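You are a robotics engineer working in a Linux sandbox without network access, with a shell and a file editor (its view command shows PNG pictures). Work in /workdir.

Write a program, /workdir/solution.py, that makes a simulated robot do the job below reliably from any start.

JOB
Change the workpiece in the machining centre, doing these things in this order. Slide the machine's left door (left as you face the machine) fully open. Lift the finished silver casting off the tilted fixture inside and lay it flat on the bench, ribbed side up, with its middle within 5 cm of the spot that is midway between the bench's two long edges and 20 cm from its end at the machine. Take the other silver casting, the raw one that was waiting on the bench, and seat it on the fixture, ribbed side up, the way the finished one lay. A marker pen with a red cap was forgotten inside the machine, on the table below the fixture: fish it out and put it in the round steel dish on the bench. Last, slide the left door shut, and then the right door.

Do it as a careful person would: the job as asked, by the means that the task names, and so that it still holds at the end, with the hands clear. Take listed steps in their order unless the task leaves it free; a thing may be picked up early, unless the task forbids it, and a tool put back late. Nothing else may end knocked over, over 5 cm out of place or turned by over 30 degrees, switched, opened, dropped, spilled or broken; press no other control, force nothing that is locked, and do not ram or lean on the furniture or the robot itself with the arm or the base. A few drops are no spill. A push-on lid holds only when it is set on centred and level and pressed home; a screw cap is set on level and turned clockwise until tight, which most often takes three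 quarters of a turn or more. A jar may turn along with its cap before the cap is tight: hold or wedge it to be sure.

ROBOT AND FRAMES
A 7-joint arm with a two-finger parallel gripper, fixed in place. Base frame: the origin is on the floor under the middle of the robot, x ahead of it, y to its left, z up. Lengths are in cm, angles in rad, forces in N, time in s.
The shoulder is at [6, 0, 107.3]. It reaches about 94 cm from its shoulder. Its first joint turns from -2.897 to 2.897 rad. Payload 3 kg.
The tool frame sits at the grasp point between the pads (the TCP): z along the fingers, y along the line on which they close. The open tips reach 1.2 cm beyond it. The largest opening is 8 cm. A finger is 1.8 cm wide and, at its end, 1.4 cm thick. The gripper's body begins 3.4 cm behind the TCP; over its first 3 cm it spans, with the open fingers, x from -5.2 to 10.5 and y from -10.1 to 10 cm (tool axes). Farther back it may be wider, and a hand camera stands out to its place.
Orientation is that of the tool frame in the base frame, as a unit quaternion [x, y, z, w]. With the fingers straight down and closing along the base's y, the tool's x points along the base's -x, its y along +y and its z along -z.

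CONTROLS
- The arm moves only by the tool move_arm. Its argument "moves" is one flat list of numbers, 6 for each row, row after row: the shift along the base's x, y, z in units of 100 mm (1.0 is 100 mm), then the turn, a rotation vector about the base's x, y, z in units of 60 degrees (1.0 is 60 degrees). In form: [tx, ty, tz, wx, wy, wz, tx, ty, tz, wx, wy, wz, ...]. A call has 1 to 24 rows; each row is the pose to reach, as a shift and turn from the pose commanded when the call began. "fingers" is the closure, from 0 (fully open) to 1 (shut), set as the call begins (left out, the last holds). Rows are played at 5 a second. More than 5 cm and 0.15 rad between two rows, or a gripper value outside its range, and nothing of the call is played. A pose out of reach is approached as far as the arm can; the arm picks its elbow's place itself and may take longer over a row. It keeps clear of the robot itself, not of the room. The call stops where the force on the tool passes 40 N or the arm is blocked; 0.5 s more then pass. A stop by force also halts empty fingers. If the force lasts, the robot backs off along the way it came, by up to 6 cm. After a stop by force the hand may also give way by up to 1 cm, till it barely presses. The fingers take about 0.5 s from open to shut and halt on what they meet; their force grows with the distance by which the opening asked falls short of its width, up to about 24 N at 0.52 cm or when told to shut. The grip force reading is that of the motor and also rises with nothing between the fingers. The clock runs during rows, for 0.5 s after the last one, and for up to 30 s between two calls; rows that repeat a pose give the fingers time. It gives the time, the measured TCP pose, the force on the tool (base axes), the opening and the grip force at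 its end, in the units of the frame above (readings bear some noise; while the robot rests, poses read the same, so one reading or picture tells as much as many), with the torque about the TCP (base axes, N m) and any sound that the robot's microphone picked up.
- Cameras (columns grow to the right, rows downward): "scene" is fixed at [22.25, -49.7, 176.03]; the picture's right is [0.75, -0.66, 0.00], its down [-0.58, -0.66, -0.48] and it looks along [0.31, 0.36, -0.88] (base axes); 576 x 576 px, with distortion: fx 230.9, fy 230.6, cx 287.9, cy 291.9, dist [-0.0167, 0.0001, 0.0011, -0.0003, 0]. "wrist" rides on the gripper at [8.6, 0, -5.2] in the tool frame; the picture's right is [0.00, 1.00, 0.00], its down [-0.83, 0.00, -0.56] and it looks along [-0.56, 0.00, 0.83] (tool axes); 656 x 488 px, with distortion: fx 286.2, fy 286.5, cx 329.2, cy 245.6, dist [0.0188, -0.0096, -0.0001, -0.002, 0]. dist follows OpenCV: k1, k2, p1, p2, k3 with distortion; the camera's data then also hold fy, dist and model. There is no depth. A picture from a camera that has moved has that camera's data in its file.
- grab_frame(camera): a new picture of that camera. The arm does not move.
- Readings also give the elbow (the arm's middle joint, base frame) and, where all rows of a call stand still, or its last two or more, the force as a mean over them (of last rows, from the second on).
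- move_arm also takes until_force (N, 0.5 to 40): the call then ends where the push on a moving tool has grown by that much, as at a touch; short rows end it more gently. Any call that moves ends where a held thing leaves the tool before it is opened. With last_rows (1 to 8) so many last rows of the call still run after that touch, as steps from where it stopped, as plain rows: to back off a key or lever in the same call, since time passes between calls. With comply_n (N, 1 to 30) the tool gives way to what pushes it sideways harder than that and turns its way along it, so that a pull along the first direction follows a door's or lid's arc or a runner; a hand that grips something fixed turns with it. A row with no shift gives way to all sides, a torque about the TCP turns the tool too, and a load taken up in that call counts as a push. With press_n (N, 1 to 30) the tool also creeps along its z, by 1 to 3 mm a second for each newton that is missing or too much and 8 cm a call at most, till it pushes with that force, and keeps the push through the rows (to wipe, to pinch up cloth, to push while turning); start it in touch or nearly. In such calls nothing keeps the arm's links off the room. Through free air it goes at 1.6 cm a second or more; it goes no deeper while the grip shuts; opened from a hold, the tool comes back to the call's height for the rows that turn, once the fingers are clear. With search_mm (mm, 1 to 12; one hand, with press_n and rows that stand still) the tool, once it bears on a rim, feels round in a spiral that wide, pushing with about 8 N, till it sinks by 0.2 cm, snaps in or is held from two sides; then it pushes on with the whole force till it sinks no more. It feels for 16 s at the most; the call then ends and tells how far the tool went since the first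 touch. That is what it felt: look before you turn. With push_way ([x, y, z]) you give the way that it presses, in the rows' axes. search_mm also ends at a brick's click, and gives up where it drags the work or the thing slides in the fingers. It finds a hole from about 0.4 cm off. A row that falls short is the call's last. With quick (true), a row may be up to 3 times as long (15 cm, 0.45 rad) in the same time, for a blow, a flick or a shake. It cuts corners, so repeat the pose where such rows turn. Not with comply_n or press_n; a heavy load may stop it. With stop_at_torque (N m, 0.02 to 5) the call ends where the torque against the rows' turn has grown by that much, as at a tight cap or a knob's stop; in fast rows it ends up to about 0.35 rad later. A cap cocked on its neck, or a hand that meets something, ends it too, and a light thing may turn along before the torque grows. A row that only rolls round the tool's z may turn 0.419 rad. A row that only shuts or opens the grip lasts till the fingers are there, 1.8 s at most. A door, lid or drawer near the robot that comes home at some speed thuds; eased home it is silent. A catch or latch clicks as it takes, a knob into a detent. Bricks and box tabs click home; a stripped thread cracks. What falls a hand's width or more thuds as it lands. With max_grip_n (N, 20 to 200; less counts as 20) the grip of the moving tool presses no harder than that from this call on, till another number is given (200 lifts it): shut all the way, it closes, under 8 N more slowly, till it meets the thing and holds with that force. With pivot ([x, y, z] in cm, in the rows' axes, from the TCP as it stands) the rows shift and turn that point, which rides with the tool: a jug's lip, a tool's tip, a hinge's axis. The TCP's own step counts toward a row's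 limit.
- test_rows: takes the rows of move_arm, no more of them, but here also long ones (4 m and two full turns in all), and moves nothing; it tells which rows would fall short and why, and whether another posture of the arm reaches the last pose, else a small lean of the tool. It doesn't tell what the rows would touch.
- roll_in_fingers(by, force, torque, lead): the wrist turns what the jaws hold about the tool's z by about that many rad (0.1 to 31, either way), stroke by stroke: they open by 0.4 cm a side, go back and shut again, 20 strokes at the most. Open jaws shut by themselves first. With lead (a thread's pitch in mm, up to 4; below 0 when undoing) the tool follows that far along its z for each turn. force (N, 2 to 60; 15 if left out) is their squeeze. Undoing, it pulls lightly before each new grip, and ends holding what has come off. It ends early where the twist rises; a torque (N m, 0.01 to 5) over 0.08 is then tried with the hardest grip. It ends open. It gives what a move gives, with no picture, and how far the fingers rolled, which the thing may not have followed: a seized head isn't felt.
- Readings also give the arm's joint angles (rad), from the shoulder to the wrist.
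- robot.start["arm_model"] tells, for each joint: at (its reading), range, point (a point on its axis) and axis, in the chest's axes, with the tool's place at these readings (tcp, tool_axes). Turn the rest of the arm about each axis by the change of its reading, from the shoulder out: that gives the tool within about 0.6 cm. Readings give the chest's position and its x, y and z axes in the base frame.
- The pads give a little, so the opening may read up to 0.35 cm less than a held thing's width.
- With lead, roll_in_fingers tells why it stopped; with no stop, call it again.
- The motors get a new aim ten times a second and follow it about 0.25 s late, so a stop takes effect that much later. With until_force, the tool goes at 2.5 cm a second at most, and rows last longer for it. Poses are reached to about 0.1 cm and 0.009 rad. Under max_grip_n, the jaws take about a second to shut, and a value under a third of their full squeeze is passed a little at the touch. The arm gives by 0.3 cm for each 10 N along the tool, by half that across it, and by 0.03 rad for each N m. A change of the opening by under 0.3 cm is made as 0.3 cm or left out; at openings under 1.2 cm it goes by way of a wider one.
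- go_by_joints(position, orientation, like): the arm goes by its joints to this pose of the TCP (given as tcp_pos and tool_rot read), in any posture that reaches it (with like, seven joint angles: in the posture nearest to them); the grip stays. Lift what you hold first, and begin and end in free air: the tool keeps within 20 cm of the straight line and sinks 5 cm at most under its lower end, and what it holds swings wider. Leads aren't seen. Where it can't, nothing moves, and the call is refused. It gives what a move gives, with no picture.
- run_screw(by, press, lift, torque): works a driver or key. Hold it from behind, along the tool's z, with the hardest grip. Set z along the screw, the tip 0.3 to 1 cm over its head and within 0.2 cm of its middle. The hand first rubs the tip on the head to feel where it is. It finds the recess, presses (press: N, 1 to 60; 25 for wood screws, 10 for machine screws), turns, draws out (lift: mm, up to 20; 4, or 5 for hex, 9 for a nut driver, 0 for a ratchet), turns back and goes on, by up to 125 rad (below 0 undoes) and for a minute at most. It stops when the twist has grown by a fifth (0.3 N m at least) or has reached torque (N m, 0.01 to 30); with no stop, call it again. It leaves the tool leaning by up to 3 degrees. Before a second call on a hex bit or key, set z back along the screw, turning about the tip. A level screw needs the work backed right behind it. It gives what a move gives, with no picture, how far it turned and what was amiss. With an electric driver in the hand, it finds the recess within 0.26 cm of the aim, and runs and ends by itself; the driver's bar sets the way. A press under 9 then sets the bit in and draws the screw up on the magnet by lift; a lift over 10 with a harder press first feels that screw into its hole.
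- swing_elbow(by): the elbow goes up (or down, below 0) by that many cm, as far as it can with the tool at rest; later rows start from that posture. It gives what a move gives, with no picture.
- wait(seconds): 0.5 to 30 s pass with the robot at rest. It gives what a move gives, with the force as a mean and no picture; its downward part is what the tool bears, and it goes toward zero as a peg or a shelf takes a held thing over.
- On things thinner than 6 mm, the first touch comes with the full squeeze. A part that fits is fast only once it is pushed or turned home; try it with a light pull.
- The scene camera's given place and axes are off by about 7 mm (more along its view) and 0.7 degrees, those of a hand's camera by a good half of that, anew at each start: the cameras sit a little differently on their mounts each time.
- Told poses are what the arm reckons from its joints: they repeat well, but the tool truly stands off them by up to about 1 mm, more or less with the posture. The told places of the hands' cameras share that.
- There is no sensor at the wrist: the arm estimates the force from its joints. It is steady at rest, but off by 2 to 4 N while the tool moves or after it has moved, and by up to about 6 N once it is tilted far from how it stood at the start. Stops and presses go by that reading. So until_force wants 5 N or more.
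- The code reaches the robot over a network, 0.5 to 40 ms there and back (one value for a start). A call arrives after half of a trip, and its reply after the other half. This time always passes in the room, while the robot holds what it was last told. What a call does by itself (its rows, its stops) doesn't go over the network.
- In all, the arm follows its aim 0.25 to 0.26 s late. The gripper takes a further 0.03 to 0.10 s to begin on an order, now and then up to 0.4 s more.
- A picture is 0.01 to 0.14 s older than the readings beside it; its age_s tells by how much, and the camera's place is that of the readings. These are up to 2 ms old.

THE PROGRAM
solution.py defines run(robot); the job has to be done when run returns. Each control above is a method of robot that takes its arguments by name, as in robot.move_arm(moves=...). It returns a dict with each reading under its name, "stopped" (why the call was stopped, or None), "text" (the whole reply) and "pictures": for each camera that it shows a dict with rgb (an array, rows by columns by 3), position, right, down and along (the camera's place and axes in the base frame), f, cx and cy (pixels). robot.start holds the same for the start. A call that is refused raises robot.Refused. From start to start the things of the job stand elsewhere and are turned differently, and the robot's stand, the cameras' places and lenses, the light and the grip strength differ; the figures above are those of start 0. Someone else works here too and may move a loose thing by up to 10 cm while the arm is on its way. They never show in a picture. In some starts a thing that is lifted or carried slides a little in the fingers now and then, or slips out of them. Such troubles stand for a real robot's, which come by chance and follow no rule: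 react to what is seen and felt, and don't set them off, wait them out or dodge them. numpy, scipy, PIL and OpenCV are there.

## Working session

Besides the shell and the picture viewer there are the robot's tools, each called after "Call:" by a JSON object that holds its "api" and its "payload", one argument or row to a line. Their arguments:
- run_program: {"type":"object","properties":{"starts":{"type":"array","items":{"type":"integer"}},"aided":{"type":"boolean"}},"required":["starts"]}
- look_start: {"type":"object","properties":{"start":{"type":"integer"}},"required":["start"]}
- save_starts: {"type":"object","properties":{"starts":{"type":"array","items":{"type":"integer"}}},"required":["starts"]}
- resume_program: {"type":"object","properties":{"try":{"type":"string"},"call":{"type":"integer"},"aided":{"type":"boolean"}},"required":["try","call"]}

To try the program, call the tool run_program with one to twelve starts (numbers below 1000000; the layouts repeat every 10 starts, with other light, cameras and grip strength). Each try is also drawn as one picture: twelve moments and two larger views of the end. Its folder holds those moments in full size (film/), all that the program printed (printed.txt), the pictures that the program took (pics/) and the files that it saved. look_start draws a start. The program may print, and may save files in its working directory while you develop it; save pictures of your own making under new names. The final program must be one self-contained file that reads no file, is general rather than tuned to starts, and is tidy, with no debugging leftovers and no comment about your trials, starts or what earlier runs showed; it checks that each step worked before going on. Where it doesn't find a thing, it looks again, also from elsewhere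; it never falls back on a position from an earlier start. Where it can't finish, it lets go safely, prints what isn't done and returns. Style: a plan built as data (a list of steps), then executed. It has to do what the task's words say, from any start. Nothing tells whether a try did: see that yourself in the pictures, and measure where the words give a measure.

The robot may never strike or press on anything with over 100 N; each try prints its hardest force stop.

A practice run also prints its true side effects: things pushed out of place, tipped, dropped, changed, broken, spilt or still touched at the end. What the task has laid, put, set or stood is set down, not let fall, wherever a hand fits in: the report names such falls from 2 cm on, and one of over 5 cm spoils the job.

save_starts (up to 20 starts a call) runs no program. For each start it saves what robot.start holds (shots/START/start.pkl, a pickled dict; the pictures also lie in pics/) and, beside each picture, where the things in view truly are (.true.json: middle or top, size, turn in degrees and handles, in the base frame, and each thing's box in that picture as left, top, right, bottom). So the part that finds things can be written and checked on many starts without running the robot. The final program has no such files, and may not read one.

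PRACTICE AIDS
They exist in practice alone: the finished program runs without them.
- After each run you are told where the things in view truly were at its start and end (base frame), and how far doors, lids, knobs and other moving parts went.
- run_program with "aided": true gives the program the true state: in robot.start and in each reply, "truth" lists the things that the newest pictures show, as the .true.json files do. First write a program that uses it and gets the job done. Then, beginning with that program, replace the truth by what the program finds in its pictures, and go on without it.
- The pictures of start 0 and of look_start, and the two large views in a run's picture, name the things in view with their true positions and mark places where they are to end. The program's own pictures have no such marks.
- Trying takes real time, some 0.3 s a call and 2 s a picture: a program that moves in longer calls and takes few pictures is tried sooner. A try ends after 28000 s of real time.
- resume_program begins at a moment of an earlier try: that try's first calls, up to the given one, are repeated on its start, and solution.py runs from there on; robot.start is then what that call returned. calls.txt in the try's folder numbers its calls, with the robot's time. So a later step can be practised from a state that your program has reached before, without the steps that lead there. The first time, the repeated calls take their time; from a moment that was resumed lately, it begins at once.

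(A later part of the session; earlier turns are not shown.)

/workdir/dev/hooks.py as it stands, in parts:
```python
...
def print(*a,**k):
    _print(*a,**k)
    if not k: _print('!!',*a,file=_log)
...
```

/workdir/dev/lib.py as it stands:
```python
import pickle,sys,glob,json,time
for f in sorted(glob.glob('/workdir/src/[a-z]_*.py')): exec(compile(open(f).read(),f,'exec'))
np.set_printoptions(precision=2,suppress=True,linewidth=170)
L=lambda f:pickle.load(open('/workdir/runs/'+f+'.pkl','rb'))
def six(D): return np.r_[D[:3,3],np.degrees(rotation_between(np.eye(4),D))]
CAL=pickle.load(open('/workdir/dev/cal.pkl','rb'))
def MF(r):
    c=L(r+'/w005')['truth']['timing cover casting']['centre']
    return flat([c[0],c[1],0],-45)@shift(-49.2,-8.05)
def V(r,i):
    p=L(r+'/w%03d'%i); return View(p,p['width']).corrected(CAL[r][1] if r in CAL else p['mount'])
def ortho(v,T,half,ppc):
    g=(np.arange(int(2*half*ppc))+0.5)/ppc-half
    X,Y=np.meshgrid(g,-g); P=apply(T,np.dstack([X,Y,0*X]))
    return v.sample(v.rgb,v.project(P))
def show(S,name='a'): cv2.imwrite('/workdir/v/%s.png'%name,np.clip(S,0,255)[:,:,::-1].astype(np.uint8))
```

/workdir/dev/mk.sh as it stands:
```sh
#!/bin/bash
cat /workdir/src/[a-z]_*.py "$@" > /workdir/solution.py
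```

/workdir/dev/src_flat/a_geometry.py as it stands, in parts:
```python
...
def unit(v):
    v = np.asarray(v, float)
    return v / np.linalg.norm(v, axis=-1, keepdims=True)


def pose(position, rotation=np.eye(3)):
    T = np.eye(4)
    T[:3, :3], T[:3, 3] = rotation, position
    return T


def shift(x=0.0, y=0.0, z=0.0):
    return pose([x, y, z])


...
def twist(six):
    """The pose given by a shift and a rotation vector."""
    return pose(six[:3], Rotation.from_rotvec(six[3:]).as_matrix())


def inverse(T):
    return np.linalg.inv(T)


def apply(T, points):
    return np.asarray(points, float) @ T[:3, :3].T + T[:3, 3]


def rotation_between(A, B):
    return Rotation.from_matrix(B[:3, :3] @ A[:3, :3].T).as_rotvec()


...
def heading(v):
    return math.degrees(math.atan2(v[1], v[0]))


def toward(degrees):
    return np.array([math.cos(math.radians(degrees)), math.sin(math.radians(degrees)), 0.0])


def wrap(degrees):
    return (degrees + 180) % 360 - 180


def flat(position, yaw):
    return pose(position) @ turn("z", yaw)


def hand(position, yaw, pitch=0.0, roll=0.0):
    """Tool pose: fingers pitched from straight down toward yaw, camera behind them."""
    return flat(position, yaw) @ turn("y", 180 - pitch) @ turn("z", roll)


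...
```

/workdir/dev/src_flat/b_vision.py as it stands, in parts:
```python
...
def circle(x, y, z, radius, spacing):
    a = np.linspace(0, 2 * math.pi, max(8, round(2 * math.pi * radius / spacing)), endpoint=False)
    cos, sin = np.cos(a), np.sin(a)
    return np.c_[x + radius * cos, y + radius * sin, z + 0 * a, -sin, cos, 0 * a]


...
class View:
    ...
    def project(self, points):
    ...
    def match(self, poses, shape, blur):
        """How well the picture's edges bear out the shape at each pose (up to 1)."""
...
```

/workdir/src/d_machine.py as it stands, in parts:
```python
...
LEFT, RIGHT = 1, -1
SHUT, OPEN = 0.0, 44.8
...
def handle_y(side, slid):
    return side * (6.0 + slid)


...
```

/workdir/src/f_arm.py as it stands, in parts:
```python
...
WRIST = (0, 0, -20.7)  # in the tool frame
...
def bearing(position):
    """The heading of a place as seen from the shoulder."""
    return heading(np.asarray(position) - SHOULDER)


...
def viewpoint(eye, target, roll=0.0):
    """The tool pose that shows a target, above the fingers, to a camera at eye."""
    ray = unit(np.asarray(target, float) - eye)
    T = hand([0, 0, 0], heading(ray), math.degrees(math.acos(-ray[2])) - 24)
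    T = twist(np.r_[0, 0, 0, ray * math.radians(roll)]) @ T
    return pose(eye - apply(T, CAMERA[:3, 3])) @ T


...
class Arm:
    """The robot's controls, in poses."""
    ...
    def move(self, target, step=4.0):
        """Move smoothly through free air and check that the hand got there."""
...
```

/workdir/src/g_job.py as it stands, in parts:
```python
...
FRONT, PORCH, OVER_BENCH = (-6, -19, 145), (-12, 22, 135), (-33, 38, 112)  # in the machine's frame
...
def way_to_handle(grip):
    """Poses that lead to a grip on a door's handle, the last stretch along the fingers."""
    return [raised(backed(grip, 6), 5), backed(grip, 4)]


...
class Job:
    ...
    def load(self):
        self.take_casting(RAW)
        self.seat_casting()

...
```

View /workdir/v/a.png

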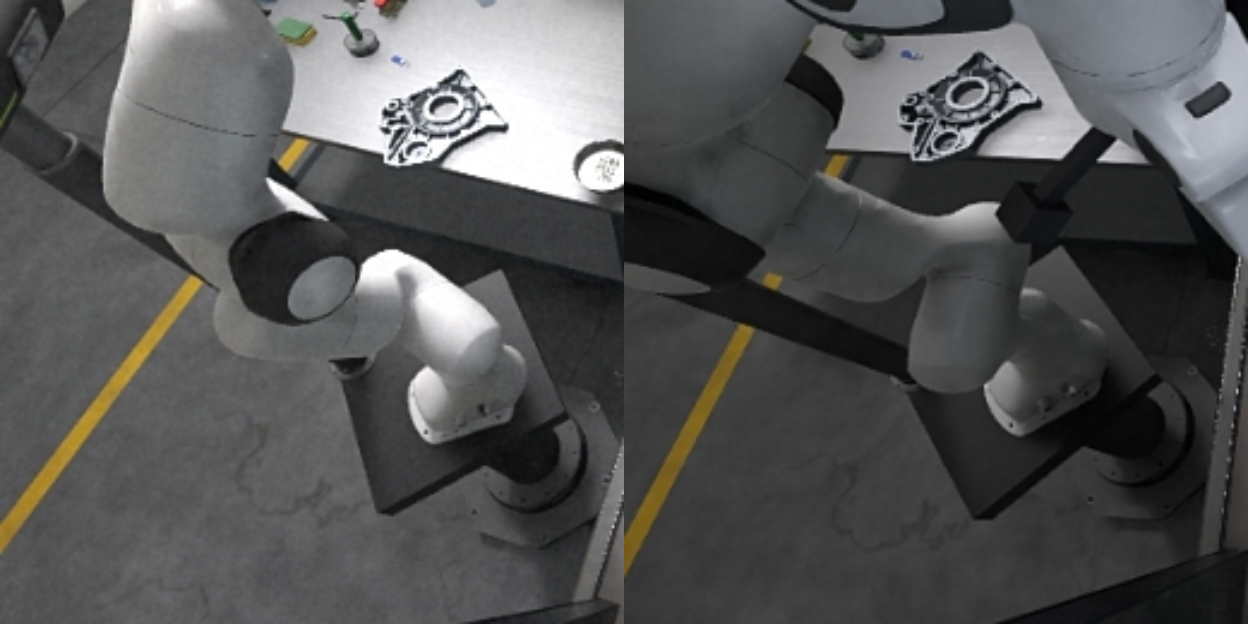

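```bash
cd /workdir; cat src/d_machine.py
```

```text
# --------------------------------------------------------------- the machine
# Its frame lies on the floor, midway between the handles of the shut doors,
# with x into the machine and y to the left.

SEAT_TILT = 35.0
SEAT = shift(49.2, 8.05, 125.5) @ turn("z", -90) @ turn("x", SEAT_TILT)
MOUNT_SPREAD = np.array([0.5, 0.5, 0.5, 0.007, 0.007, 0.007])
LEFT, RIGHT = 1, -1
SHUT, OPEN = 0.0, 44.8
HANDLE_RADIUS = 1.1
DOOR_EDGES = [(4.4, -5.8), (4.7, -3.8), (5.6, 9.1)]  # about the handle, y away from the other door
TABLE_TOP = 92.0
PLATE = shift(36.9, 6.0, 100.5) @ turn("y", -SEAT_TILT)
OBSTACLES = [  # boxes: frame, lowest corner, highest corner
    (PLATE, (0, -29, -3), (60, 29, 0)),  # the fixture's plate
    (PLATE, (1.5, -9.5, 0), (12, 1.5, 21)),  # its front clamp
    (np.eye(4), (24.8, -50, 80), (90, 50, TABLE_TOP - 0.6)),  # the table, by its front ledge
    (np.eye(4), (5, -50, 70), (24.8, 50, 86)),  # the way cover
    (np.eye(4), (12.5, -60, 80), (90, -22.8, 134)),  # the rotary drive
    (np.eye(4), (29.4, -60, 80), (90, -21.6, 97.1)),  # its base
    (np.eye(4), (27.2, 36, 80), (90, 60, 134))]  # its tailstock


def machine_under(casting):
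    """The machine's frame, given the casting on its fixture."""
    return flat([*casting[:2, 3], 0], heading(casting[:3, 0]) + 90) @ shift(*-SEAT[:2, 3])


def survey(views, machine):
    """Fit the machine's frame and the hand camera's mount to views of the seated casting."""
    def unpack(x):
        for view in views:
            view.corrected(x[:6] * MOUNT_SPREAD)
        askew = twist(np.r_[0, 0, x[6] * 0.05, x[7:9] * 0.003, 0])
        return pose([x[9], x[10], 0]) @ machine @ turn("z", x[11]) @ SEAT @ askew

    def misfit(x):
        casting = unpack(x)
        errors = np.concatenate([view.misfit(casting, m) for view, m in zip(views, measured)])
        return np.r_[np.sign(errors) * np.sqrt(np.log1p((errors / 0.5) ** 2)) / 3, x[:9]]

    x, fits = np.zeros(12), [casting_near(view, machine @ SEAT, 2.5)[0] for view in views]
    for _ in range(3):
        measured = [view.measure(T, CASTING, 2.0) for view, T in zip(views, fits)]
        x = least_squares(misfit, x).x
        fits = [unpack(x)] * len(views)
    quality = min(view.share(fits[0], m, 0.7) for view, m in zip(views, measured))
    return machine_under(fits[0]), x[:6] * MOUNT_SPREAD, quality


def handle_y(side, slid):
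    return side * (6.0 + slid)


def find_door(view, machine, side):
    """How far a door is slid open, and how well the picture bears that out."""
    flank = HANDLE_RADIUS * toward(heading(machine[:3, :3].T @ view.place[:3, 2]) + 90)[:2]
    uprights = [flank, -flank, *[(x, side * y) for x, y in DOOR_EDGES]]
    shape = np.vstack([line((*xy, 121), (*xy, 137), 0.5) for xy in uprights])
    slides = span(SHUT - 1.5, OPEN + 1.5, 0.05)
    scores = view.match(combine(machine, shifts([0], handle_y(side, slides))), shape, 1.5)
    return slides[scores.argmax()], scores.max()


def room_in_machine(points):
    """The least distance from points, given in the machine's frame, to what stands inside it."""
    room = np.inf
    for frame, low, high in OBSTACLES:
        local = apply(inverse(frame), points)
        beyond = np.maximum(np.subtract(low, local), np.subtract(local, high))
        distance = np.linalg.norm(np.maximum(beyond, 0), axis=1) + np.minimum(beyond.max(axis=1), 0)
        room = min(room, distance.min())
    return room
```

```bash
cd /workdir/dev; cat > kin.py <<'E'
from lib import *
import re
MODEL=pickle.load(open('/workdir/shots/109/start.pkl','rb'))['arm_model']
CH=np.array([0,0,107.3]); MAST=np.array([-15,16.5])
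def fk(q):
    T=np.eye(4); pts=[]; J=[]
    for p,a,at,x in zip(MODEL['point'],MODEL['axis'],MODEL['at'],q):
        p=np.array(p)+CH; a=np.array(a)
        P,A=apply(T,p),T[:3,:3]@a; pts.append(P); J.append((P,A))
        T=T@pose(p)@twist(np.r_[0,0,0,a*(x-at)])@pose(-p)
    tool=T@pose(np.array(MODEL['tcp'])+CH,np.array(MODEL['tool_axes']).T)
    J=np.array([np.r_[np.cross(A,tool[:3,3]-P)/30,A] for P,A in J]).T
    return tool,np.array(pts),J
def swivel(q):
    tool,p,_=fk(q); w=unit(p[4]-p[0]); e=p[3]-p[0]; e=e-w*(e@w); up=unit(np.array([0,0,1.])-w*w[2])
    return math.degrees(math.atan2(np.cross(up,e)@w,up@e))
def ik(T,q):
    q=np.array(q,float)
    for _ in range(60):
        tool,p,J=fk(q); e=np.r_[(T[:3,3]-tool[:3,3])/30,rotation_between(tool,T)]
        if np.linalg.norm(e)<1e-5: break
        d=np.linalg.pinv(J)@e; q+=d*min(1,0.3/np.abs(d).max())
    return q
def with_swivel(T,q,s):
    q=ik(T,q)
    for _ in range(200):
        err=wrap(s-swivel(q))
        if abs(err)<0.5: break
        n=np.linalg.svd(fk(q)[2])[2][-1]; g=wrap(swivel(q+1e-3*n)-swivel(q))/1e-3
        q=ik(T,q+n*np.clip(err/g,-0.1,0.1))
    return q
def mastgap(q): return np.linalg.norm(fk(q)[1][3][:2]-MAST)
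E
cat > t39.py <<'E'
from kin import *
q=[-1.037,-1.365,0.368,2.599,0.461,0.862,-0.093]; print(fk(q)[0][:3,3],fk(q)[1][3],swivel(q),mastgap(q))
for s in sys.argv[1:]:
    print('=====',s); step=''
    for l in open('/workdir/runs/%s/log.txt'%s):
        if l.startswith('=='): step=l[3:22]
        m=re.match(r'\s+#(\d+) (move_|go_by) t=\S+ (\[.*?\]).* q \[(.*?)\]',l)
        if m:
            q=np.array(m[4].split(),float); sw=swivel(q); g=mastgap(q)
            if g<16.5 or abs(sw)>45: print(step,m[1],m[2],m[3],'sw %.0f gap %.1f'%(sw,g),'brg %.0f'%bearing(fk(q)[1][3]),q[:3])
E
python3 t39.py 039_start27 039_start22
```

```text
[ 34.23 -12.82 136.49] [ -6.38  26.79 121.3 ] -70.26932995566023 13.419601116012815
===== 039_start27
find the machine |  3 move_ [23.52, -17.57, 152.68] sw 57 gap 12.9 brg 171 [-0.2 -1.  -0.1]
find the machine |  6 move_ [26.84, -21.06, 152.39] sw 74 gap 21.2 brg -168 [ 0.1 -1.  -0.3]
find the machine |  9 move_ [32.92, -34.7, 150.98] sw 72 gap 29.9 brg -139 [ 0.4 -0.8 -0.8]
find the machine |  12 move_ [36.77, -25.96, 150.77] sw 51 gap 25.3 brg -152 [ 0.3 -0.8 -0.4]
find the machine |  15 move_ [23.54, -17.52, 152.66] sw 57 gap 12.9 brg 171 [-0.2 -1.  -0.1]
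open the left door  16 move_ [33.95, 3.99, 143.95] sw -46 gap 12.2 brg 167 [-0.1 -0.9  0.3]
put the pen in the  122 move_ [29.64, -0.31, 129.97] sw -14 gap 13.8 brg 172 [-0.1 -0.9  0.1]
put the pen in the  142 move_ [29.66, -0.28, 130.02] sw -14 gap 13.8 brg 172 [-0.1 -0.9  0.1]
shut the right door 180 move_ [20.51, -18.05, 145.04] sw 86 gap 31.1 brg -136 [ 0.6 -0.9 -0.4]
shut the right door 181 go_by [20.53, -18.08, 145.07] sw 34 gap 15.5 brg 169 [-0.3 -0.7 -0.2]
shut the right door 182 move_ [0.84, -32.82, 143.89] sw 30 gap 14.3 brg 110 [-1.3 -0.9 -0.2]
shut the right door 185 move_ [0.86, -32.82, 143.88] sw 30 gap 14.3 brg 110 [-1.3 -0.9 -0.2]
shut the right door 186 move_ [1.71, -39.75, 144.69] sw 22 gap 14.3 brg 110 [-1.3 -0.9 -0.2]
shut the right door 187 move_ [1.93, -41.46, 138.6] sw 27 gap 13.5 brg 113 [-1.3 -0.9 -0.3]
shut the right door 188 move_ [2.36, -44.71, 136.5] sw 22 gap 14.1 brg 114 [-1.3 -0.8 -0.3]
shut the right door 189 move_ [2.36, -44.71, 136.5] sw 22 gap 14.1 brg 114 [-1.3 -0.8 -0.3]
shut the right door 190 move_ [12.24, -34.36, 136.58] sw 13 gap 15.3 brg 107 [-1.3 -1.1 -0.1]
shut the right door 191 move_ [23.1, -23.96, 136.6] sw -27 gap 15.3 brg 110 [-1.2 -1.3  0.1]
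shut the right door 192 move_ [33.51, -13.63, 136.53] sw -76 gap 15.5 brg 111 [-1.1 -1.4  0.4]
shut the right door 193 move_ [34.38, -12.75, 136.51] sw -76 gap 15.5 brg 111 [-1.1 -1.4  0.4]
shut the right door 194 move_ [34.29, -12.78, 136.5] sw -76 gap 15.5 brg 111 [-1.1 -1.4  0.4]
shut the right door 195 move_ [32.36, -10.26, 138.52] sw -85 gap 14.8 brg 112 [-1.1 -1.4  0.3]
shut the right door 196 move_ [30.75, -9.21, 144.64] sw -97 gap 14.8 brg 112 [-1.1 -1.4  0.3]
shut the right door 197 move_ [25.75, -4.2, 143.94] sw -123 gap 13.5 brg 114 [-1.1 -1.3  0.2]
===== 039_start22
find the machine |  3 move_ [23.58, -17.51, 152.62] sw 57 gap 12.9 brg 171 [-0.2 -1.  -0.1]
find the machine |  6 move_ [26.8, -14.11, 152.41] sw 70 gap 20.4 brg -170 [ 0.1 -1.  -0.2]
find the machine |  9 move_ [32.73, -27.81, 151.02] sw 75 gap 25.2 brg -156 [ 0.2 -0.9 -0.6]
find the machine |  12 move_ [36.68, -19.02, 150.76] sw 54 gap 22.9 brg -162 [ 0.2 -0.9 -0.3]
find the machine |  15 move_ [23.52, -17.55, 152.65] sw 57 gap 15.2 brg 176 [-0.1 -1.  -0.1]
open the left door  16 move_ [34.05, 10.95, 143.9] sw -45 gap 12.3 brg 164 [-0.1 -0.8  0.4]
seat the raw castin 82 move_ [23.01, 76.99, 82.81] sw 49 gap 35.5 brg 69 [1.  1.3 0.9]
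seat the raw castin 85 move_ [22.98, 76.89, 74.84] sw 47 gap 35.9 brg 68 [1.  1.5 0.8]
seat the raw castin 86 move_ [21.16, 68.69, 74.98] sw 48 gap 41.7 brg 52 [0.7 1.2 0.9]
seat the raw castin 87 move_ [21.29, 69.59, 74.86] sw 48 gap 41.7 brg 52 [0.7 1.2 0.9]
seat the raw castin 88 move_ [21.34, 69.59, 84.83] sw 49 gap 40.5 brg 53 [0.7 1.1 1. ]
seat the raw castin 128 move_ [32.94, -27.59, 150.88] sw 98 gap 36.5 brg -129 [ 0.7 -1.1 -0.6]
put the pen in the  131 move_ [29.69, 6.79, 130.09] sw 46 gap 36.6 brg -122 [ 0.9 -1.  -0.3]
put the pen in the  151 move_ [29.63, 6.82, 130.1] sw 46 gap 36.6 brg -122 [ 0.9 -1.  -0.3]
shut the right door 189 move_ [20.53, -10.95, 145.02] sw 111 gap 35.0 brg -128 [ 0.8 -1.  -0.3]
shut the right door 191 move_ [0.81, -25.69, 143.91] sw 138 gap 14.9 brg 172 [-0.2 -1.4 -0.2]
shut the right door 194 move_ [0.84, -25.69, 143.91] sw 138 gap 14.9 brg 172 [-0.2 -1.4 -0.2]
shut the right door 195 move_ [1.77, -32.45, 144.72] sw 131 gap 18.8 brg 179 [-0.1 -1.5 -0.3]
shut the right door 196 move_ [1.98, -34.17, 138.61] sw 120 gap 17.2 brg 174 [-0.2 -1.6 -0.4]
shut the right door 197 move_ [2.36, -37.58, 136.45] sw 104 gap 14.8 brg 170 [-0.3 -1.5 -0.5]
shut the right door 198 move_ [2.36, -37.57, 136.45] sw 104 gap 14.8 brg 170 [-0.3 -1.5 -0.5]
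shut the right door 199 move_ [12.29, -27.14, 136.54] sw 104 gap 16.1 brg 173 [-0.2 -1.5 -0.3]
shut the right door 200 move_ [23.03, -16.87, 136.57] sw 49 gap 16.8 brg 176 [-0.1 -1.4 -0.1]
shut the right door 205 move_ [30.78, -2.07, 144.65] sw -42 gap 15.3 brg 176 [ 0.  -1.1  0.2]
shut the right door 206 move_ [25.73, 2.79, 144.02] sw -67 gap 15.3 brg 176 [ 0.  -1.1  0.2]
```

```bash
cd /workdir/dev; cat > t40.py <<'E'
from kin import *
def with_bearing(T,q,b):
    q=ik(T,q)
    f=lambda q:bearing(fk(q)[1][3])
    for _ in range(300):
        err=wrap(b-f(q))
        if abs(err)<0.5: break
        n=np.linalg.svd(fk(q)[2])[2][-1]; g=wrap(f(q+1e-3*n)-f(q))/1e-3
        q=ik(T,q+n*np.clip(err/g,-0.05,0.05))
    return q
def seg(a,b,m=MAST):
    t=np.linspace(0,1,30)[:,None]; return np.linalg.norm((a+t*(b-a))[:2 if a.ndim==0 else None][:,:2]-m,axis=1).min()
for name,c in (('near',(78.7,-37.9)),('far',(78.7,-30.8))):
    M=flat([*c,0],-45)@shift(-49.2,-8.05)
    for fam,b,q in (('right',176,[-0.1,-1.3,-0.2,2.4,-1,1.3,0.7]),('left',108,[-1.3,-0.9,-0.3,2.4,-0.1,0.6,-0.1])):
        print(name,fam)
        for slid in (44.8,30,15,0):
            g=M@hand([0,handle_y(RIGHT,slid),136.5],RIGHT*0.85*slid,58)
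            eye = g[:3, 3] - 22 * toward(heading(g[:3, 2])) + [0, 0, 6]
            for nm,T in (('look',viewpoint(eye,g[:3,3]-[0,0,5])),('clear',way_to_handle(g)[0]),('before',way_to_handle(g)[1]),('grip',g)):
                if slid in (30,15) and nm!='grip': continue
                q=with_bearing(T,q,b); p=fk(q)[1]
                print('  ',slid,nm,q,'sw %.0f gap %.1f fore %.1f'%(swivel(q),mastgap(q),seg(p[3],p[4])),'el',apply(inverse(M),p[3]).round())
E
python3 t40.py
```

```text
near right
   44.8 look [-0.18 -1.29 -0.36  2.02 -0.98  1.79  0.57] sw 112 gap 16.1 fore 16.1 el [-51. -35. 124.]
   44.8 clear [-0.2  -1.35 -0.49  2.17 -1.23  1.38  0.59] sw 102 gap 16.7 fore 16.7 el [-51. -36. 121.]
   44.8 before [-0.22 -1.45 -0.58  2.32 -1.33  1.32  0.64] sw 101 gap 17.4 fore 17.4 el [-52. -37. 118.]
   44.8 grip [-0.24 -1.39 -0.68  2.32 -1.36  1.2   0.65] sw 93 gap 17.1 fore 17.1 el [-52. -37. 119.]
   30 grip [-0.19 -1.47 -0.46  2.5  -1.17  1.25  0.68] sw 95 gap 17.4 fore 17.4 el [-52. -37. 118.]
   15 grip [-0.14 -1.4  -0.25  2.58 -0.93  1.17  0.74] sw 73 gap 16.9 fore 16.6 el [-52. -36. 120.]
   0 look [-0.03 -1.14  0.1   2.13 -0.39  1.64  0.69] sw -61 gap 15.4 fore 14.3 el [-48. -33. 128.]
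   0 clear [-0.06 -1.19  0.04  2.33 -0.63  1.22  0.73] sw -16 gap 15.6 fore 14.8 el [-49. -34. 127.]
   0 before [-0.07 -1.26  0.01  2.52 -0.67  1.11  0.78] sw -2 gap 16.0 fore 15.0 el [-50. -35. 125.]
   0 grip [-0.09 -1.21 -0.06  2.57 -0.73  1.    0.8 ] sw 12 gap 15.7 fore 15.3 el [-49. -34. 126.]
near left
   44.8 look [-1.34 -0.94 -0.21  2.11 -0.13  1.27 -0.08] sw 35 gap 14.9 fore 14.5 el [-48.  -7. 133.]
   44.8 clear [-1.35 -0.9  -0.23  2.27 -0.08  0.74 -0.11] sw 25 gap 15.1 fore 14.9 el [-47.  -8. 133.]
   44.8 before [-1.36 -0.9  -0.25  2.43 -0.09  0.59 -0.12] sw 23 gap 15.0 fore 14.8 el [-47.  -8. 133.]
   44.8 grip [-1.37 -0.8  -0.24  2.44 -0.03  0.48 -0.16] sw 17 gap 15.7 fore 15.7 el [-44.  -9. 135.]
   30 grip [-1.28 -1.12 -0.09  2.6   0.06  0.66 -0.16] sw 12 gap 15.1 fore 14.5 el [-51.  -5. 128.]
   15 grip [-1.21 -1.33  0.15  2.65  0.3   0.82 -0.18] sw -37 gap 16.3 fore 15.7 el [-55.  -3. 123.]
   0 look [-1.19 -1.34  0.21  2.14  0.39  1.64 -0.12] sw -124 gap 16.2 fore 16.2 el [-55.  -4. 122.]
   0 clear [-1.18 -1.38  0.28  2.35  0.48  1.14 -0.14] sw -101 gap 16.7 fore 16.6 el [-55.  -3. 121.]
   0 before [-1.17 -1.47  0.35  2.54  0.55  1.04 -0.17] sw -94 gap 17.2 fore 17.1 el [-56.  -3. 118.]
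   0 grip [-1.15 -1.41  0.4   2.59  0.57  0.92 -0.17] sw -78 gap 16.9 fore 16.8 el [-56.  -3. 120.]
far right
   44.8 look [-0.13 -1.37 -0.21  2.06 -0.95  1.95  0.66] sw 137 gap 16.7 fore 16.7 el [-46. -41. 121.]
   44.8 clear [-0.16 -1.47 -0.32  2.24 -1.21  1.57  0.64] sw 122 gap 17.3 fore 17.3 el [-47. -42. 118.]
   44.8 before [-0.17 -1.6  -0.41  2.41 -1.28  1.51  0.67] sw 119 gap 17.9 fore 17.9 el [-48. -42. 114.]
   44.8 grip [-0.2  -1.58 -0.51  2.44 -1.34  1.42  0.68] sw 110 gap 17.9 fore 17.9 el [-48. -43. 114.]
   30 grip [-0.14 -1.59 -0.28  2.56 -1.08  1.41  0.74] sw 113 gap 17.9 fore 17.4 el [-48. -42. 115.]
   15 grip [-0.09 -1.46 -0.07  2.6  -0.82  1.29  0.82] sw 65 gap 17.2 fore 15.6 el [-47. -42. 119.]
   0 look [ 0.01 -1.1   0.23  2.08 -0.34  1.71  0.82] sw -71 gap 15.2 fore 12.9 el [-43. -38. 129.]
   0 clear [-0.01 -1.17  0.18  2.29 -0.59  1.33  0.84] sw -53 gap 15.4 fore 13.5 el [-44. -39. 127.]
   0 before [-0.02 -1.25  0.16  2.49 -0.6   1.21  0.89] sw -43 gap 15.9 fore 13.7 el [-45. -40. 125.]
   0 grip [-0.04 -1.22  0.11  2.55 -0.65  1.11  0.9 ] sw -23 gap 15.7 fore 14.3 el [-44. -39. 126.]
far left
   44.8 look [-1.32 -1.12 -0.19  2.16 -0.16  1.4  -0.04] sw 61 gap 15.1 fore 13.4 el [-46. -10. 128.]
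   44.8 clear [-1.32 -1.11 -0.22  2.35 -0.17  0.88 -0.04] sw 42 gap 15.0 fore 13.4 el [-46. -10. 129.]
   44.8 before [-1.34 -1.14 -0.25  2.53 -0.19  0.73 -0.05] sw 37 gap 15.3 fore 13.5 el [-47. -10. 128.]
   44.8 grip [-1.35 -1.05 -0.25  2.55 -0.17  0.61 -0.06] sw 29 gap 14.9 fore 13.9 el [-45. -11. 130.]
   30 grip [-1.27 -1.36 -0.05  2.66  0.02  0.83 -0.09] sw 16 gap 16.4 fore 14.5 el [-50.  -8. 122.]
   15 grip [-1.2  -1.53  0.2   2.66  0.31  1.   -0.09] sw -91 gap 17.3 fore 16.3 el [-52.  -8. 117.]
   0 look [-1.19 -1.42  0.25  2.07  0.43  1.76 -0.03] sw -136 gap 16.9 fore 16.9 el [-51.  -8. 120.]
   0 clear [-1.17 -1.5   0.33  2.3   0.49  1.27 -0.05] sw -120 gap 17.3 fore 17.3 el [-52.  -7. 117.]
   0 before [-1.16 -1.61  0.39  2.49  0.57  1.19 -0.07] sw -116 gap 17.8 fore 17.8 el [-53.  -7. 114.]
   0 grip [-1.14 -1.57  0.45  2.56  0.6   1.08 -0.08] sw -103 gap 17.7 fore 17.7 el [-52.  -7. 115.]
```

```bash
cd /workdir; cat > dev/e20.py <<'E'

def run(robot):
    arm=Arm(robot)
    def st(n): print(n,arm.reading['time'],arm.reading['tcp_pos'],arm.reading['joint angles'],arm.reading['elbow'],'gap %.1f'%np.linalg.norm(np.subtract(arm.reading['elbow'][:2],(-15,16.5))),arm.reading['stopped'],[l for l in arm.reading['text'].split('\n') if 'reach' in l])
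    st('start')
    way=way_to_handle(arm.tool)
    arm.reading=robot.swing_elbow(by=-5); st('swung')
    for T in way[::-1]:
        try: arm.move(T,step=1.5)
        except StepFailed as e: print(e)
        st('out')
    M=flat([78.7,-37.9,0],-45)@shift(-49.2,-8.05)
    p=apply(M,PORCH)
    try: arm.move(hand(p,bearing(p)))
    except StepFailed as e: print(e)
    st('porch')
    for i in range(5):
        j=np.array(arm.reading['joint angles'])
        d=np.zeros(7); d[0]=math.radians(bearing(apply(arm.tool,WRIST)))-j[0]; d[2]=-j[2]
        like=j+d*min(1,0.8/np.abs(d).max())
        try: arm.reading=robot.go_by_joints(position=arm.reading['tcp_pos'],orientation=arm.reading['tool_rot'],like=list(like))
        except robot.Refused as e: print(e)
        st('raise')
E
cd dev; ./mk.sh e20.py
```

```text
(no output)
```

Call:
{"api": "resume_program", "payload": {
  "try": "047_start101",
  "call": 222
}}

```text
start 101: the program ran to its end; ended at 486 s after 9 calls; force stops 0; side effects: none; picture: runs/051_start101/film.png
truly, at the start (base frame, cm): left machine door middle [62.4, 6.1, 145.3], slid to 0.0 (shut 0.0, open 44.8); timing cover casting middle [78.7, -37.8, 125.5], turned -135.0 degrees; raw timing cover middle [26.0, 75.9, 73.5], turned -49.0 degrees; fixture seat top [79.3, -38.6, 124.3], turned -135.0 degrees; marker pen middle [55.6, -36.8, 92.9], turned -2.0 degrees; chip dish middle [47.4, 34.7, 74.1], turned -135.0 degrees; right machine door middle [-8.3, -64.7, 145.3], slid to 44.8 (shut 0.0, open 44.8); front fixture clamp middle [61.2, -30.6, 117.7], turned to 72.0 degrees (shut 0.0, open 72.0)
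truly, at the end (base frame, cm): left machine door middle [62.4, 6.1, 145.3], slid to -0.0 (shut 0.0, open 44.8); timing cover casting middle [60.4, 60.5, 73.5], turned -122.0 degrees; raw timing cover middle [78.7, -37.8, 125.5], turned -135.0 degrees; fixture seat top [79.3, -38.6, 124.3], turned -135.0 degrees; marker pen middle [47.4, 34.8, 76.3], turned -43.0 degrees; chip dish middle [47.4, 34.7, 74.1], turned -135.0 degrees; right machine door middle [23.4, -33.0, 145.3], slid to -0.0 (shut 0.0, open 44.8)
truly, parts that move: left machine door slides from 0 (shut) to 448 (open) mm: 0 at the start, 0 to 0 on the way, -0 at the end; right machine door slides from 0 (shut) to 448 (open) mm: 448 at the start, -0 to 448 on the way, -0 at the end; front fixture clamp turns from 0 (shut) to 72 (open) degrees: 72 at the start, 72 to 72 on the way, 72 at the end; front piston rod slides from 0 (shut) to 13 (open) mm: 13.3 at the start, 13.3 to 13.3 on the way, 13.3 at the end
start 470.2 [34.26, -12.77, 136.49] [-1.037, -1.365, 0.368, 2.599, 0.461, 0.862, -0.093] [-6.41, 26.8, 121.31] gap 13.4 stopped in row 2: the arm was blocked (arm near the robot's body); the commanded pose is now the measured one []
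swung 471.5 [34.29, -12.75, 136.5] [-1.431, -1.524, 0.436, 2.552, 0.871, 1.107, -0.393] [5.11, 31.4, 116.31] gap 25.0 None []
out 473.4 [31.72, -10.41, 138.54] [-1.422, -1.564, 0.354, 2.512, 0.798, 1.199, -0.365] [4.22, 31.59, 115.3] gap 24.4 None []
out 475.7 [30.61, -9.27, 144.71] [-1.438, -1.452, 0.284, 2.321, 0.721, 1.279, -0.333] [4.3, 30.5, 118.89] gap 23.8 None []
porch 479.6 [45.29, 15.22, 134.99] [-1.218, -0.826, 0.836, 1.641, 0.648, 2.032, -0.616] [4.99, 20.38, 132.8] gap 20.4 None []
raise 481.2 [45.3, 15.17, 134.94] [-0.716, -0.522, 0.721, 1.688, 0.347, 1.845, -0.328] [1.8, 10.92, 137.81] gap 17.7 None []
raise 482.9 [45.28, 15.16, 134.95] [-0.108, -0.367, 0.351, 1.703, 0.126, 1.782, -0.113] [2.22, 3.3, 139.59] gap 21.7 None []
raise 484.3 [45.33, 15.13, 134.9] [0.309, -0.339, 0.044, 1.707, 0.014, 1.77, -0.007] [3.29, -0.5, 139.79] gap 25.0 None []
raise 485.1 [45.33, 15.13, 134.92] [0.36, -0.339, 0.007, 1.707, 0.002, 1.77, 0.005] [3.51, -0.92, 139.81] gap 25.4 None []
raise 485.8 [45.32, 15.14, 134.91] [0.36, -0.337, 0.007, 1.707, 0.002, 1.77, 0.005] [3.51, -0.92, 139.81] gap 25.4 None []
```

```bash
cd /workdir; python3 - <<'E'
import json
for t in json.load(open('shots/107/pics/000_scene.true.json')) if isinstance(json.load(open('shots/107/pics/000_scene.true.json')),list) else json.load(open('shots/107/pics/000_scene.true.json'))['things']:
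    if 'door' in t['name']: print(t)
E
cd dev; cat > t41.py <<'E'
from lib import *
r='039_start22'
ims=[]
for i in (193,18):
    v=V(r,i); M=MF(r); im=v.rgb.copy()
    im=np.clip(255*(im/255)**0.5,0,255).astype(np.uint8).copy()
    side,slid=(RIGHT,OPEN) if i>100 else (LEFT,SHUT)
    for z in range(116,152,4):
        p=v.project(apply(M,[0,handle_y(side,slid),z])); cv2.circle(im,tuple(int(a) for a in p),2,(255,0,0),-1); cv2.putText(im,str(z),(int(p[0])+25,int(p[1])+4),0,0.4,(255,255,0))
    ims.append(im)
show(np.hstack(ims))
E
python3 t41.py
```

```text
{'name': 'left machine door', 'centre': [62.4, 6.1, 145.3], 'handles': [[42.4, -4.5, 128.0]], 'moves': 'slides', 'axis': [0.71, 0.71, 0.0], 'now': 0.0, 'shut_open': [0.0, 44.8], 'box': [166, -13, 276, 318]}
{'name': 'right machine door', 'centre': [-8.3, -64.7, 145.3], 'handles': [[2.3, -44.7, 128.0]], 'moves': 'slides', 'axis': [-0.71, -0.71, 0.0], 'now': 44.8, 'shut_open': [0.0, 44.8], 'box': [-18, 423, 264, 600]}
```

View /workdir/v/a.png

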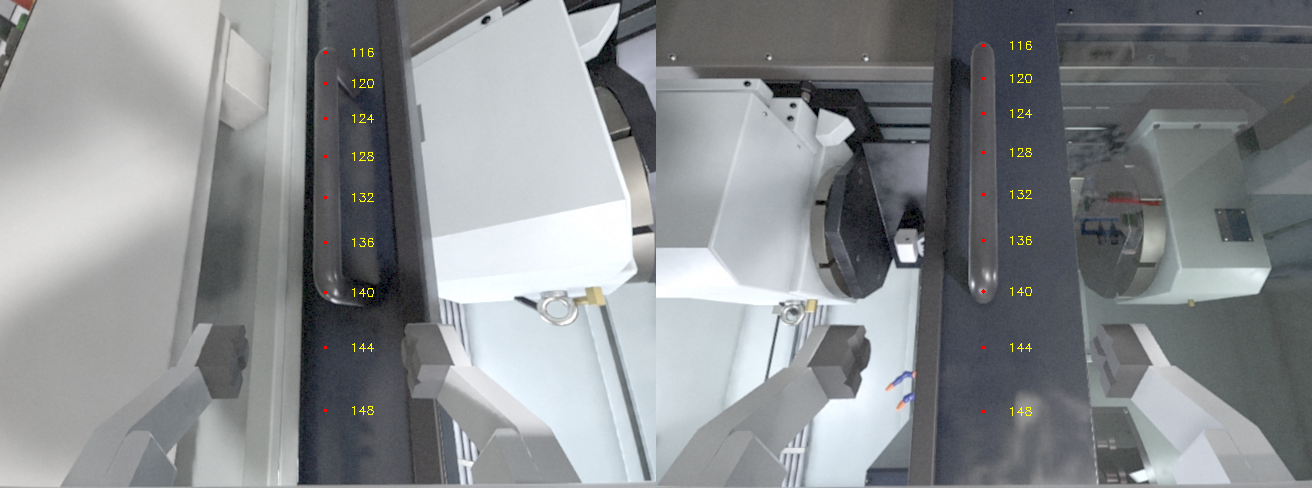

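```bash
cd /workdir; grep -H "held thing" runs/0[2-9]*/log.txt | grep '#' | sed -E 's/F \[[^]]*\] w//; s/q \[.*el/el/' | cut -c1-170; cat runs/047_start100/printed.txt runs/047_start102/printed.txt; ls runs | wc -l
```

```text
runs/020_start13/log.txt:  #59 move_ t=123.2 [41.7, 48.52, 112.01]  0.0 18.7 eld thing left the tool; t heard: thud
runs/020_start13/log.txt:  #136 move_ t=286.9 [47.08, 14.55, 134.57]  0.0 18.4 eld thing left the tool; th heard: thud
runs/029_start19/log.txt:  #91 move_ t=192.6 [43.18, 19.27, 132.01]  0.0 16.7 eld thing left the tool; t heard: thud
runs/034_start19/log.txt:  #514 move_ t=1479.9 [17.65, 65.41, 85.28]  0.0 15.5 eld thing left the tool; th 
runs/034_start19/log.txt:  #667 move_ t=1851.7 [17.54, 65.58, 87.67]  0.0 16.3 eld thing left the tool; t 
runs/035_start19/log.txt:  #91 move_ t=475.8 [71.21, -34.09, 134.53]  0.0 16.3 eld thing left the tool; th 
runs/036_start19/log.txt:  #111 move_ t=500.4 [40.52, 25.64, 131.59]  0.0 16.5 eld thing left the tool; th heard: thud
runs/040_start21/log.txt:  #63 move_ t=419.0 [54.67, -37.92, 95.85]  0.0 17.6 eld thing left the tool; th 
Trouble with 'lay the finished casting on the bench': stopped in row 16: the held thing left the tool; the commanded pose is now the measured one
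Trouble with 'put the pen in the dish': the pen is not where it was seen
Trouble with 'put the pen in the dish': the pen is not where it was seen
Trouble with 'put the pen in the dish': the pen is not where it was seen
Trouble with 'put the pen in the dish': the pen is not where it was seen
Trouble with 'put the pen in the dish': the pen is not where it was seen
Not done: put the pen in the dish; shut the left door; shut the right door.
Trouble with 'seat the raw casting on the fixture': stopped in row 8: the held thing left the tool; the commanded pose is now the measured one
Trouble with 'put the pen in the dish': the fingers missed the pen
The job is done.
91
```

View /workdir/runs/047_start100/film.png

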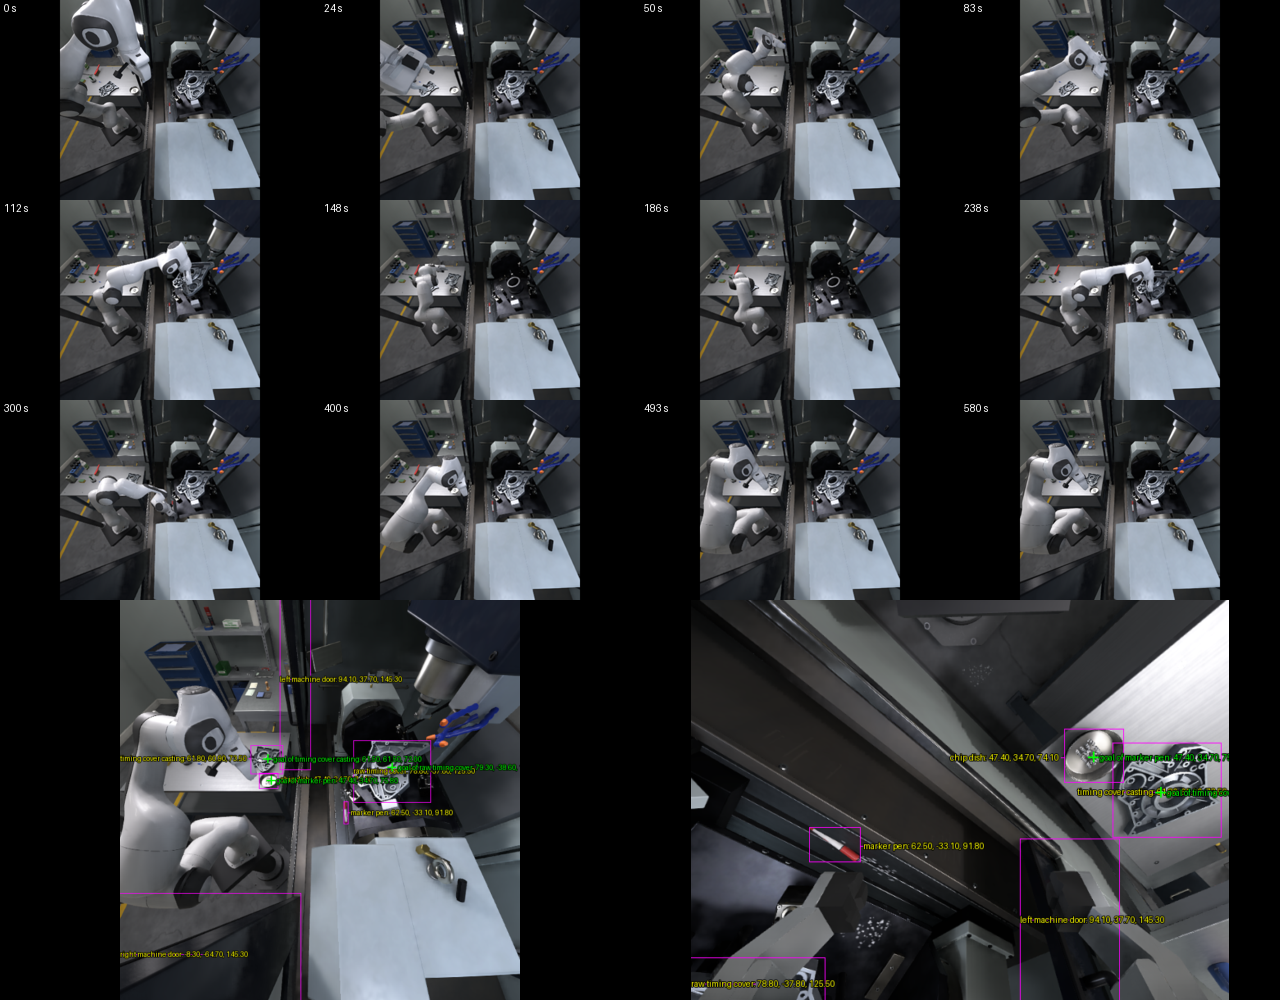

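```bash
cd /workdir; ls runs/047_start100/pics | tr '\n' ' '; awk '{printf "%s:%s:%s ", $1,$2,substr($4,1,4)}' runs/047_start100/calls.txt | tail -c 1800
```

```text
000_scene.json 000_scene.png 000_wrist.json 000_wrist.png 006_wrist.json 006_wrist.png 010_wrist.json 010_wrist.png 013_wrist.json 013_wrist.png 017_wrist.json 017_wrist.png 022_wrist.json 022_wrist.png 044_wrist.json 044_wrist.png 048_wrist.json 048_wrist.png 058_wrist.json 058_wrist.png 061_wrist.json 061_wrist.png 064_wrist.json 064_wrist.png 072_wrist.json 072_wrist.png 094_wrist.json 094_wrist.png 098_wrist.json 098_wrist.png 102_wrist.json 102_wrist.png 106_wrist.json 106_wrist.png 113_wrist.json 113_wrist.png 122_wrist.json 122_wrist.png 128_wrist.json 128_wrist.png 131_wrist.json 131_wrist.png 136_wrist.json 136_wrist.png 146_wrist.json 146_wrist.png 151_wrist.json 151_wrist.png 155_wrist.json 155_wrist.png 175_wrist.json 175_wrist.png 189_wrist.json 189_wrist.png 194_wrist.json 194_wrist.png 213_wrist.json 213_wrist.png 227_wrist.json 227_wrist.png 236_wrist.json 236_wrist.png 250_wrist.json 250_wrist.png 259_wrist.json 259_wrist.png 273_wrist.json 273_wrist.png 282_wrist.json 282_wrist.png 296_wrist.json 296_wrist.png 304_wrist.json 304_wrist.png 318_wrist.json 318_wrist.png 159:338.2:grab 160:341.3:move 161:343.8:move 162:345.7:move 163:347.0:move 164:348.1:move 165:349.2:move 166:350.3:move 167:351.4:move 168:352.5:move 169:353.6:move 170:354.7:move 171:355.8:move 172:357.1:move 173:359.0:move 174:361.5:move 175:364.4:move 176:365.4:wait 177:365.4:grab 178:366.9:move 179:369.5:move 180:371.0:move 181:373.9:move 182:377.2:move 183:379.1:move 184:382.6:move 185:383.7:move 186:385.6:move 187:389.1:move 188:390.6:move 189:391.6:wait 190:391.6:grab 191:392.8:wait 192:396.1:move 193:399.9:move 194:403.6:move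 195:405.1:move 196:408.2:move 197:409.2:wait 198:409.2:grab 199:410.5:move 200:413.5:move 201:415.0:move 202:417.9:move 203:421.4:move 204:423.3:move 205:426.8:move 206:427.9:move 207:429.8:move 208:433.3:move 209:434.8:move 210:435.8:wait 211:435.9:grab 212:437.0:wait 213:440.3:move 214:444.0:move 215:447.7:move 216:449.2:move 217:452.4:move 218:453.4:wait 219:453.4:grab 220:454.6:move 221:457.6:move 222:459.1:move 223:462.1:move 224:465.6:move 225:467.5:move 226:471.0:move 227:472.1:move 228:474.0:move 229:477.5:move 230:479.0:move 231:480.0:wait 232:480.0:grab 233:481.1:wait 234:484.5:move 235:488.2:move 236:491.9:move 237:493.4:move 238:496.5:move 239:497.5:wait 240:497.5:grab 241:498.8:move 242:501.8:move 243:503.3:move 244:506.2:move 245:509.7:move 246:511.6:move 247:515.1:move 248:516.2:move 249:518.1:move 250:521.6:move 251:523.3:move 252:524.3:wait 253:524.3:grab 254:525.5:wait 255:528.8:move 256:532.5:move 257:536.2:move 258:537.7:move 259:540.8:move 260:541.8:wait 261:541.8:grab 262:543.1:move 263:546.1:move 264:547.6:move 265:550.5:move 266:554.0:move 267:555.9:move 268:559.4:move 269:560.5:move 270:562.4:move 271:565.9:move 272:567.4:move 273:568.4:wait 274:568.4:grab 275:569.6:wait 276:572.9:move 277:576.6:move 278:580.3:move 
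```

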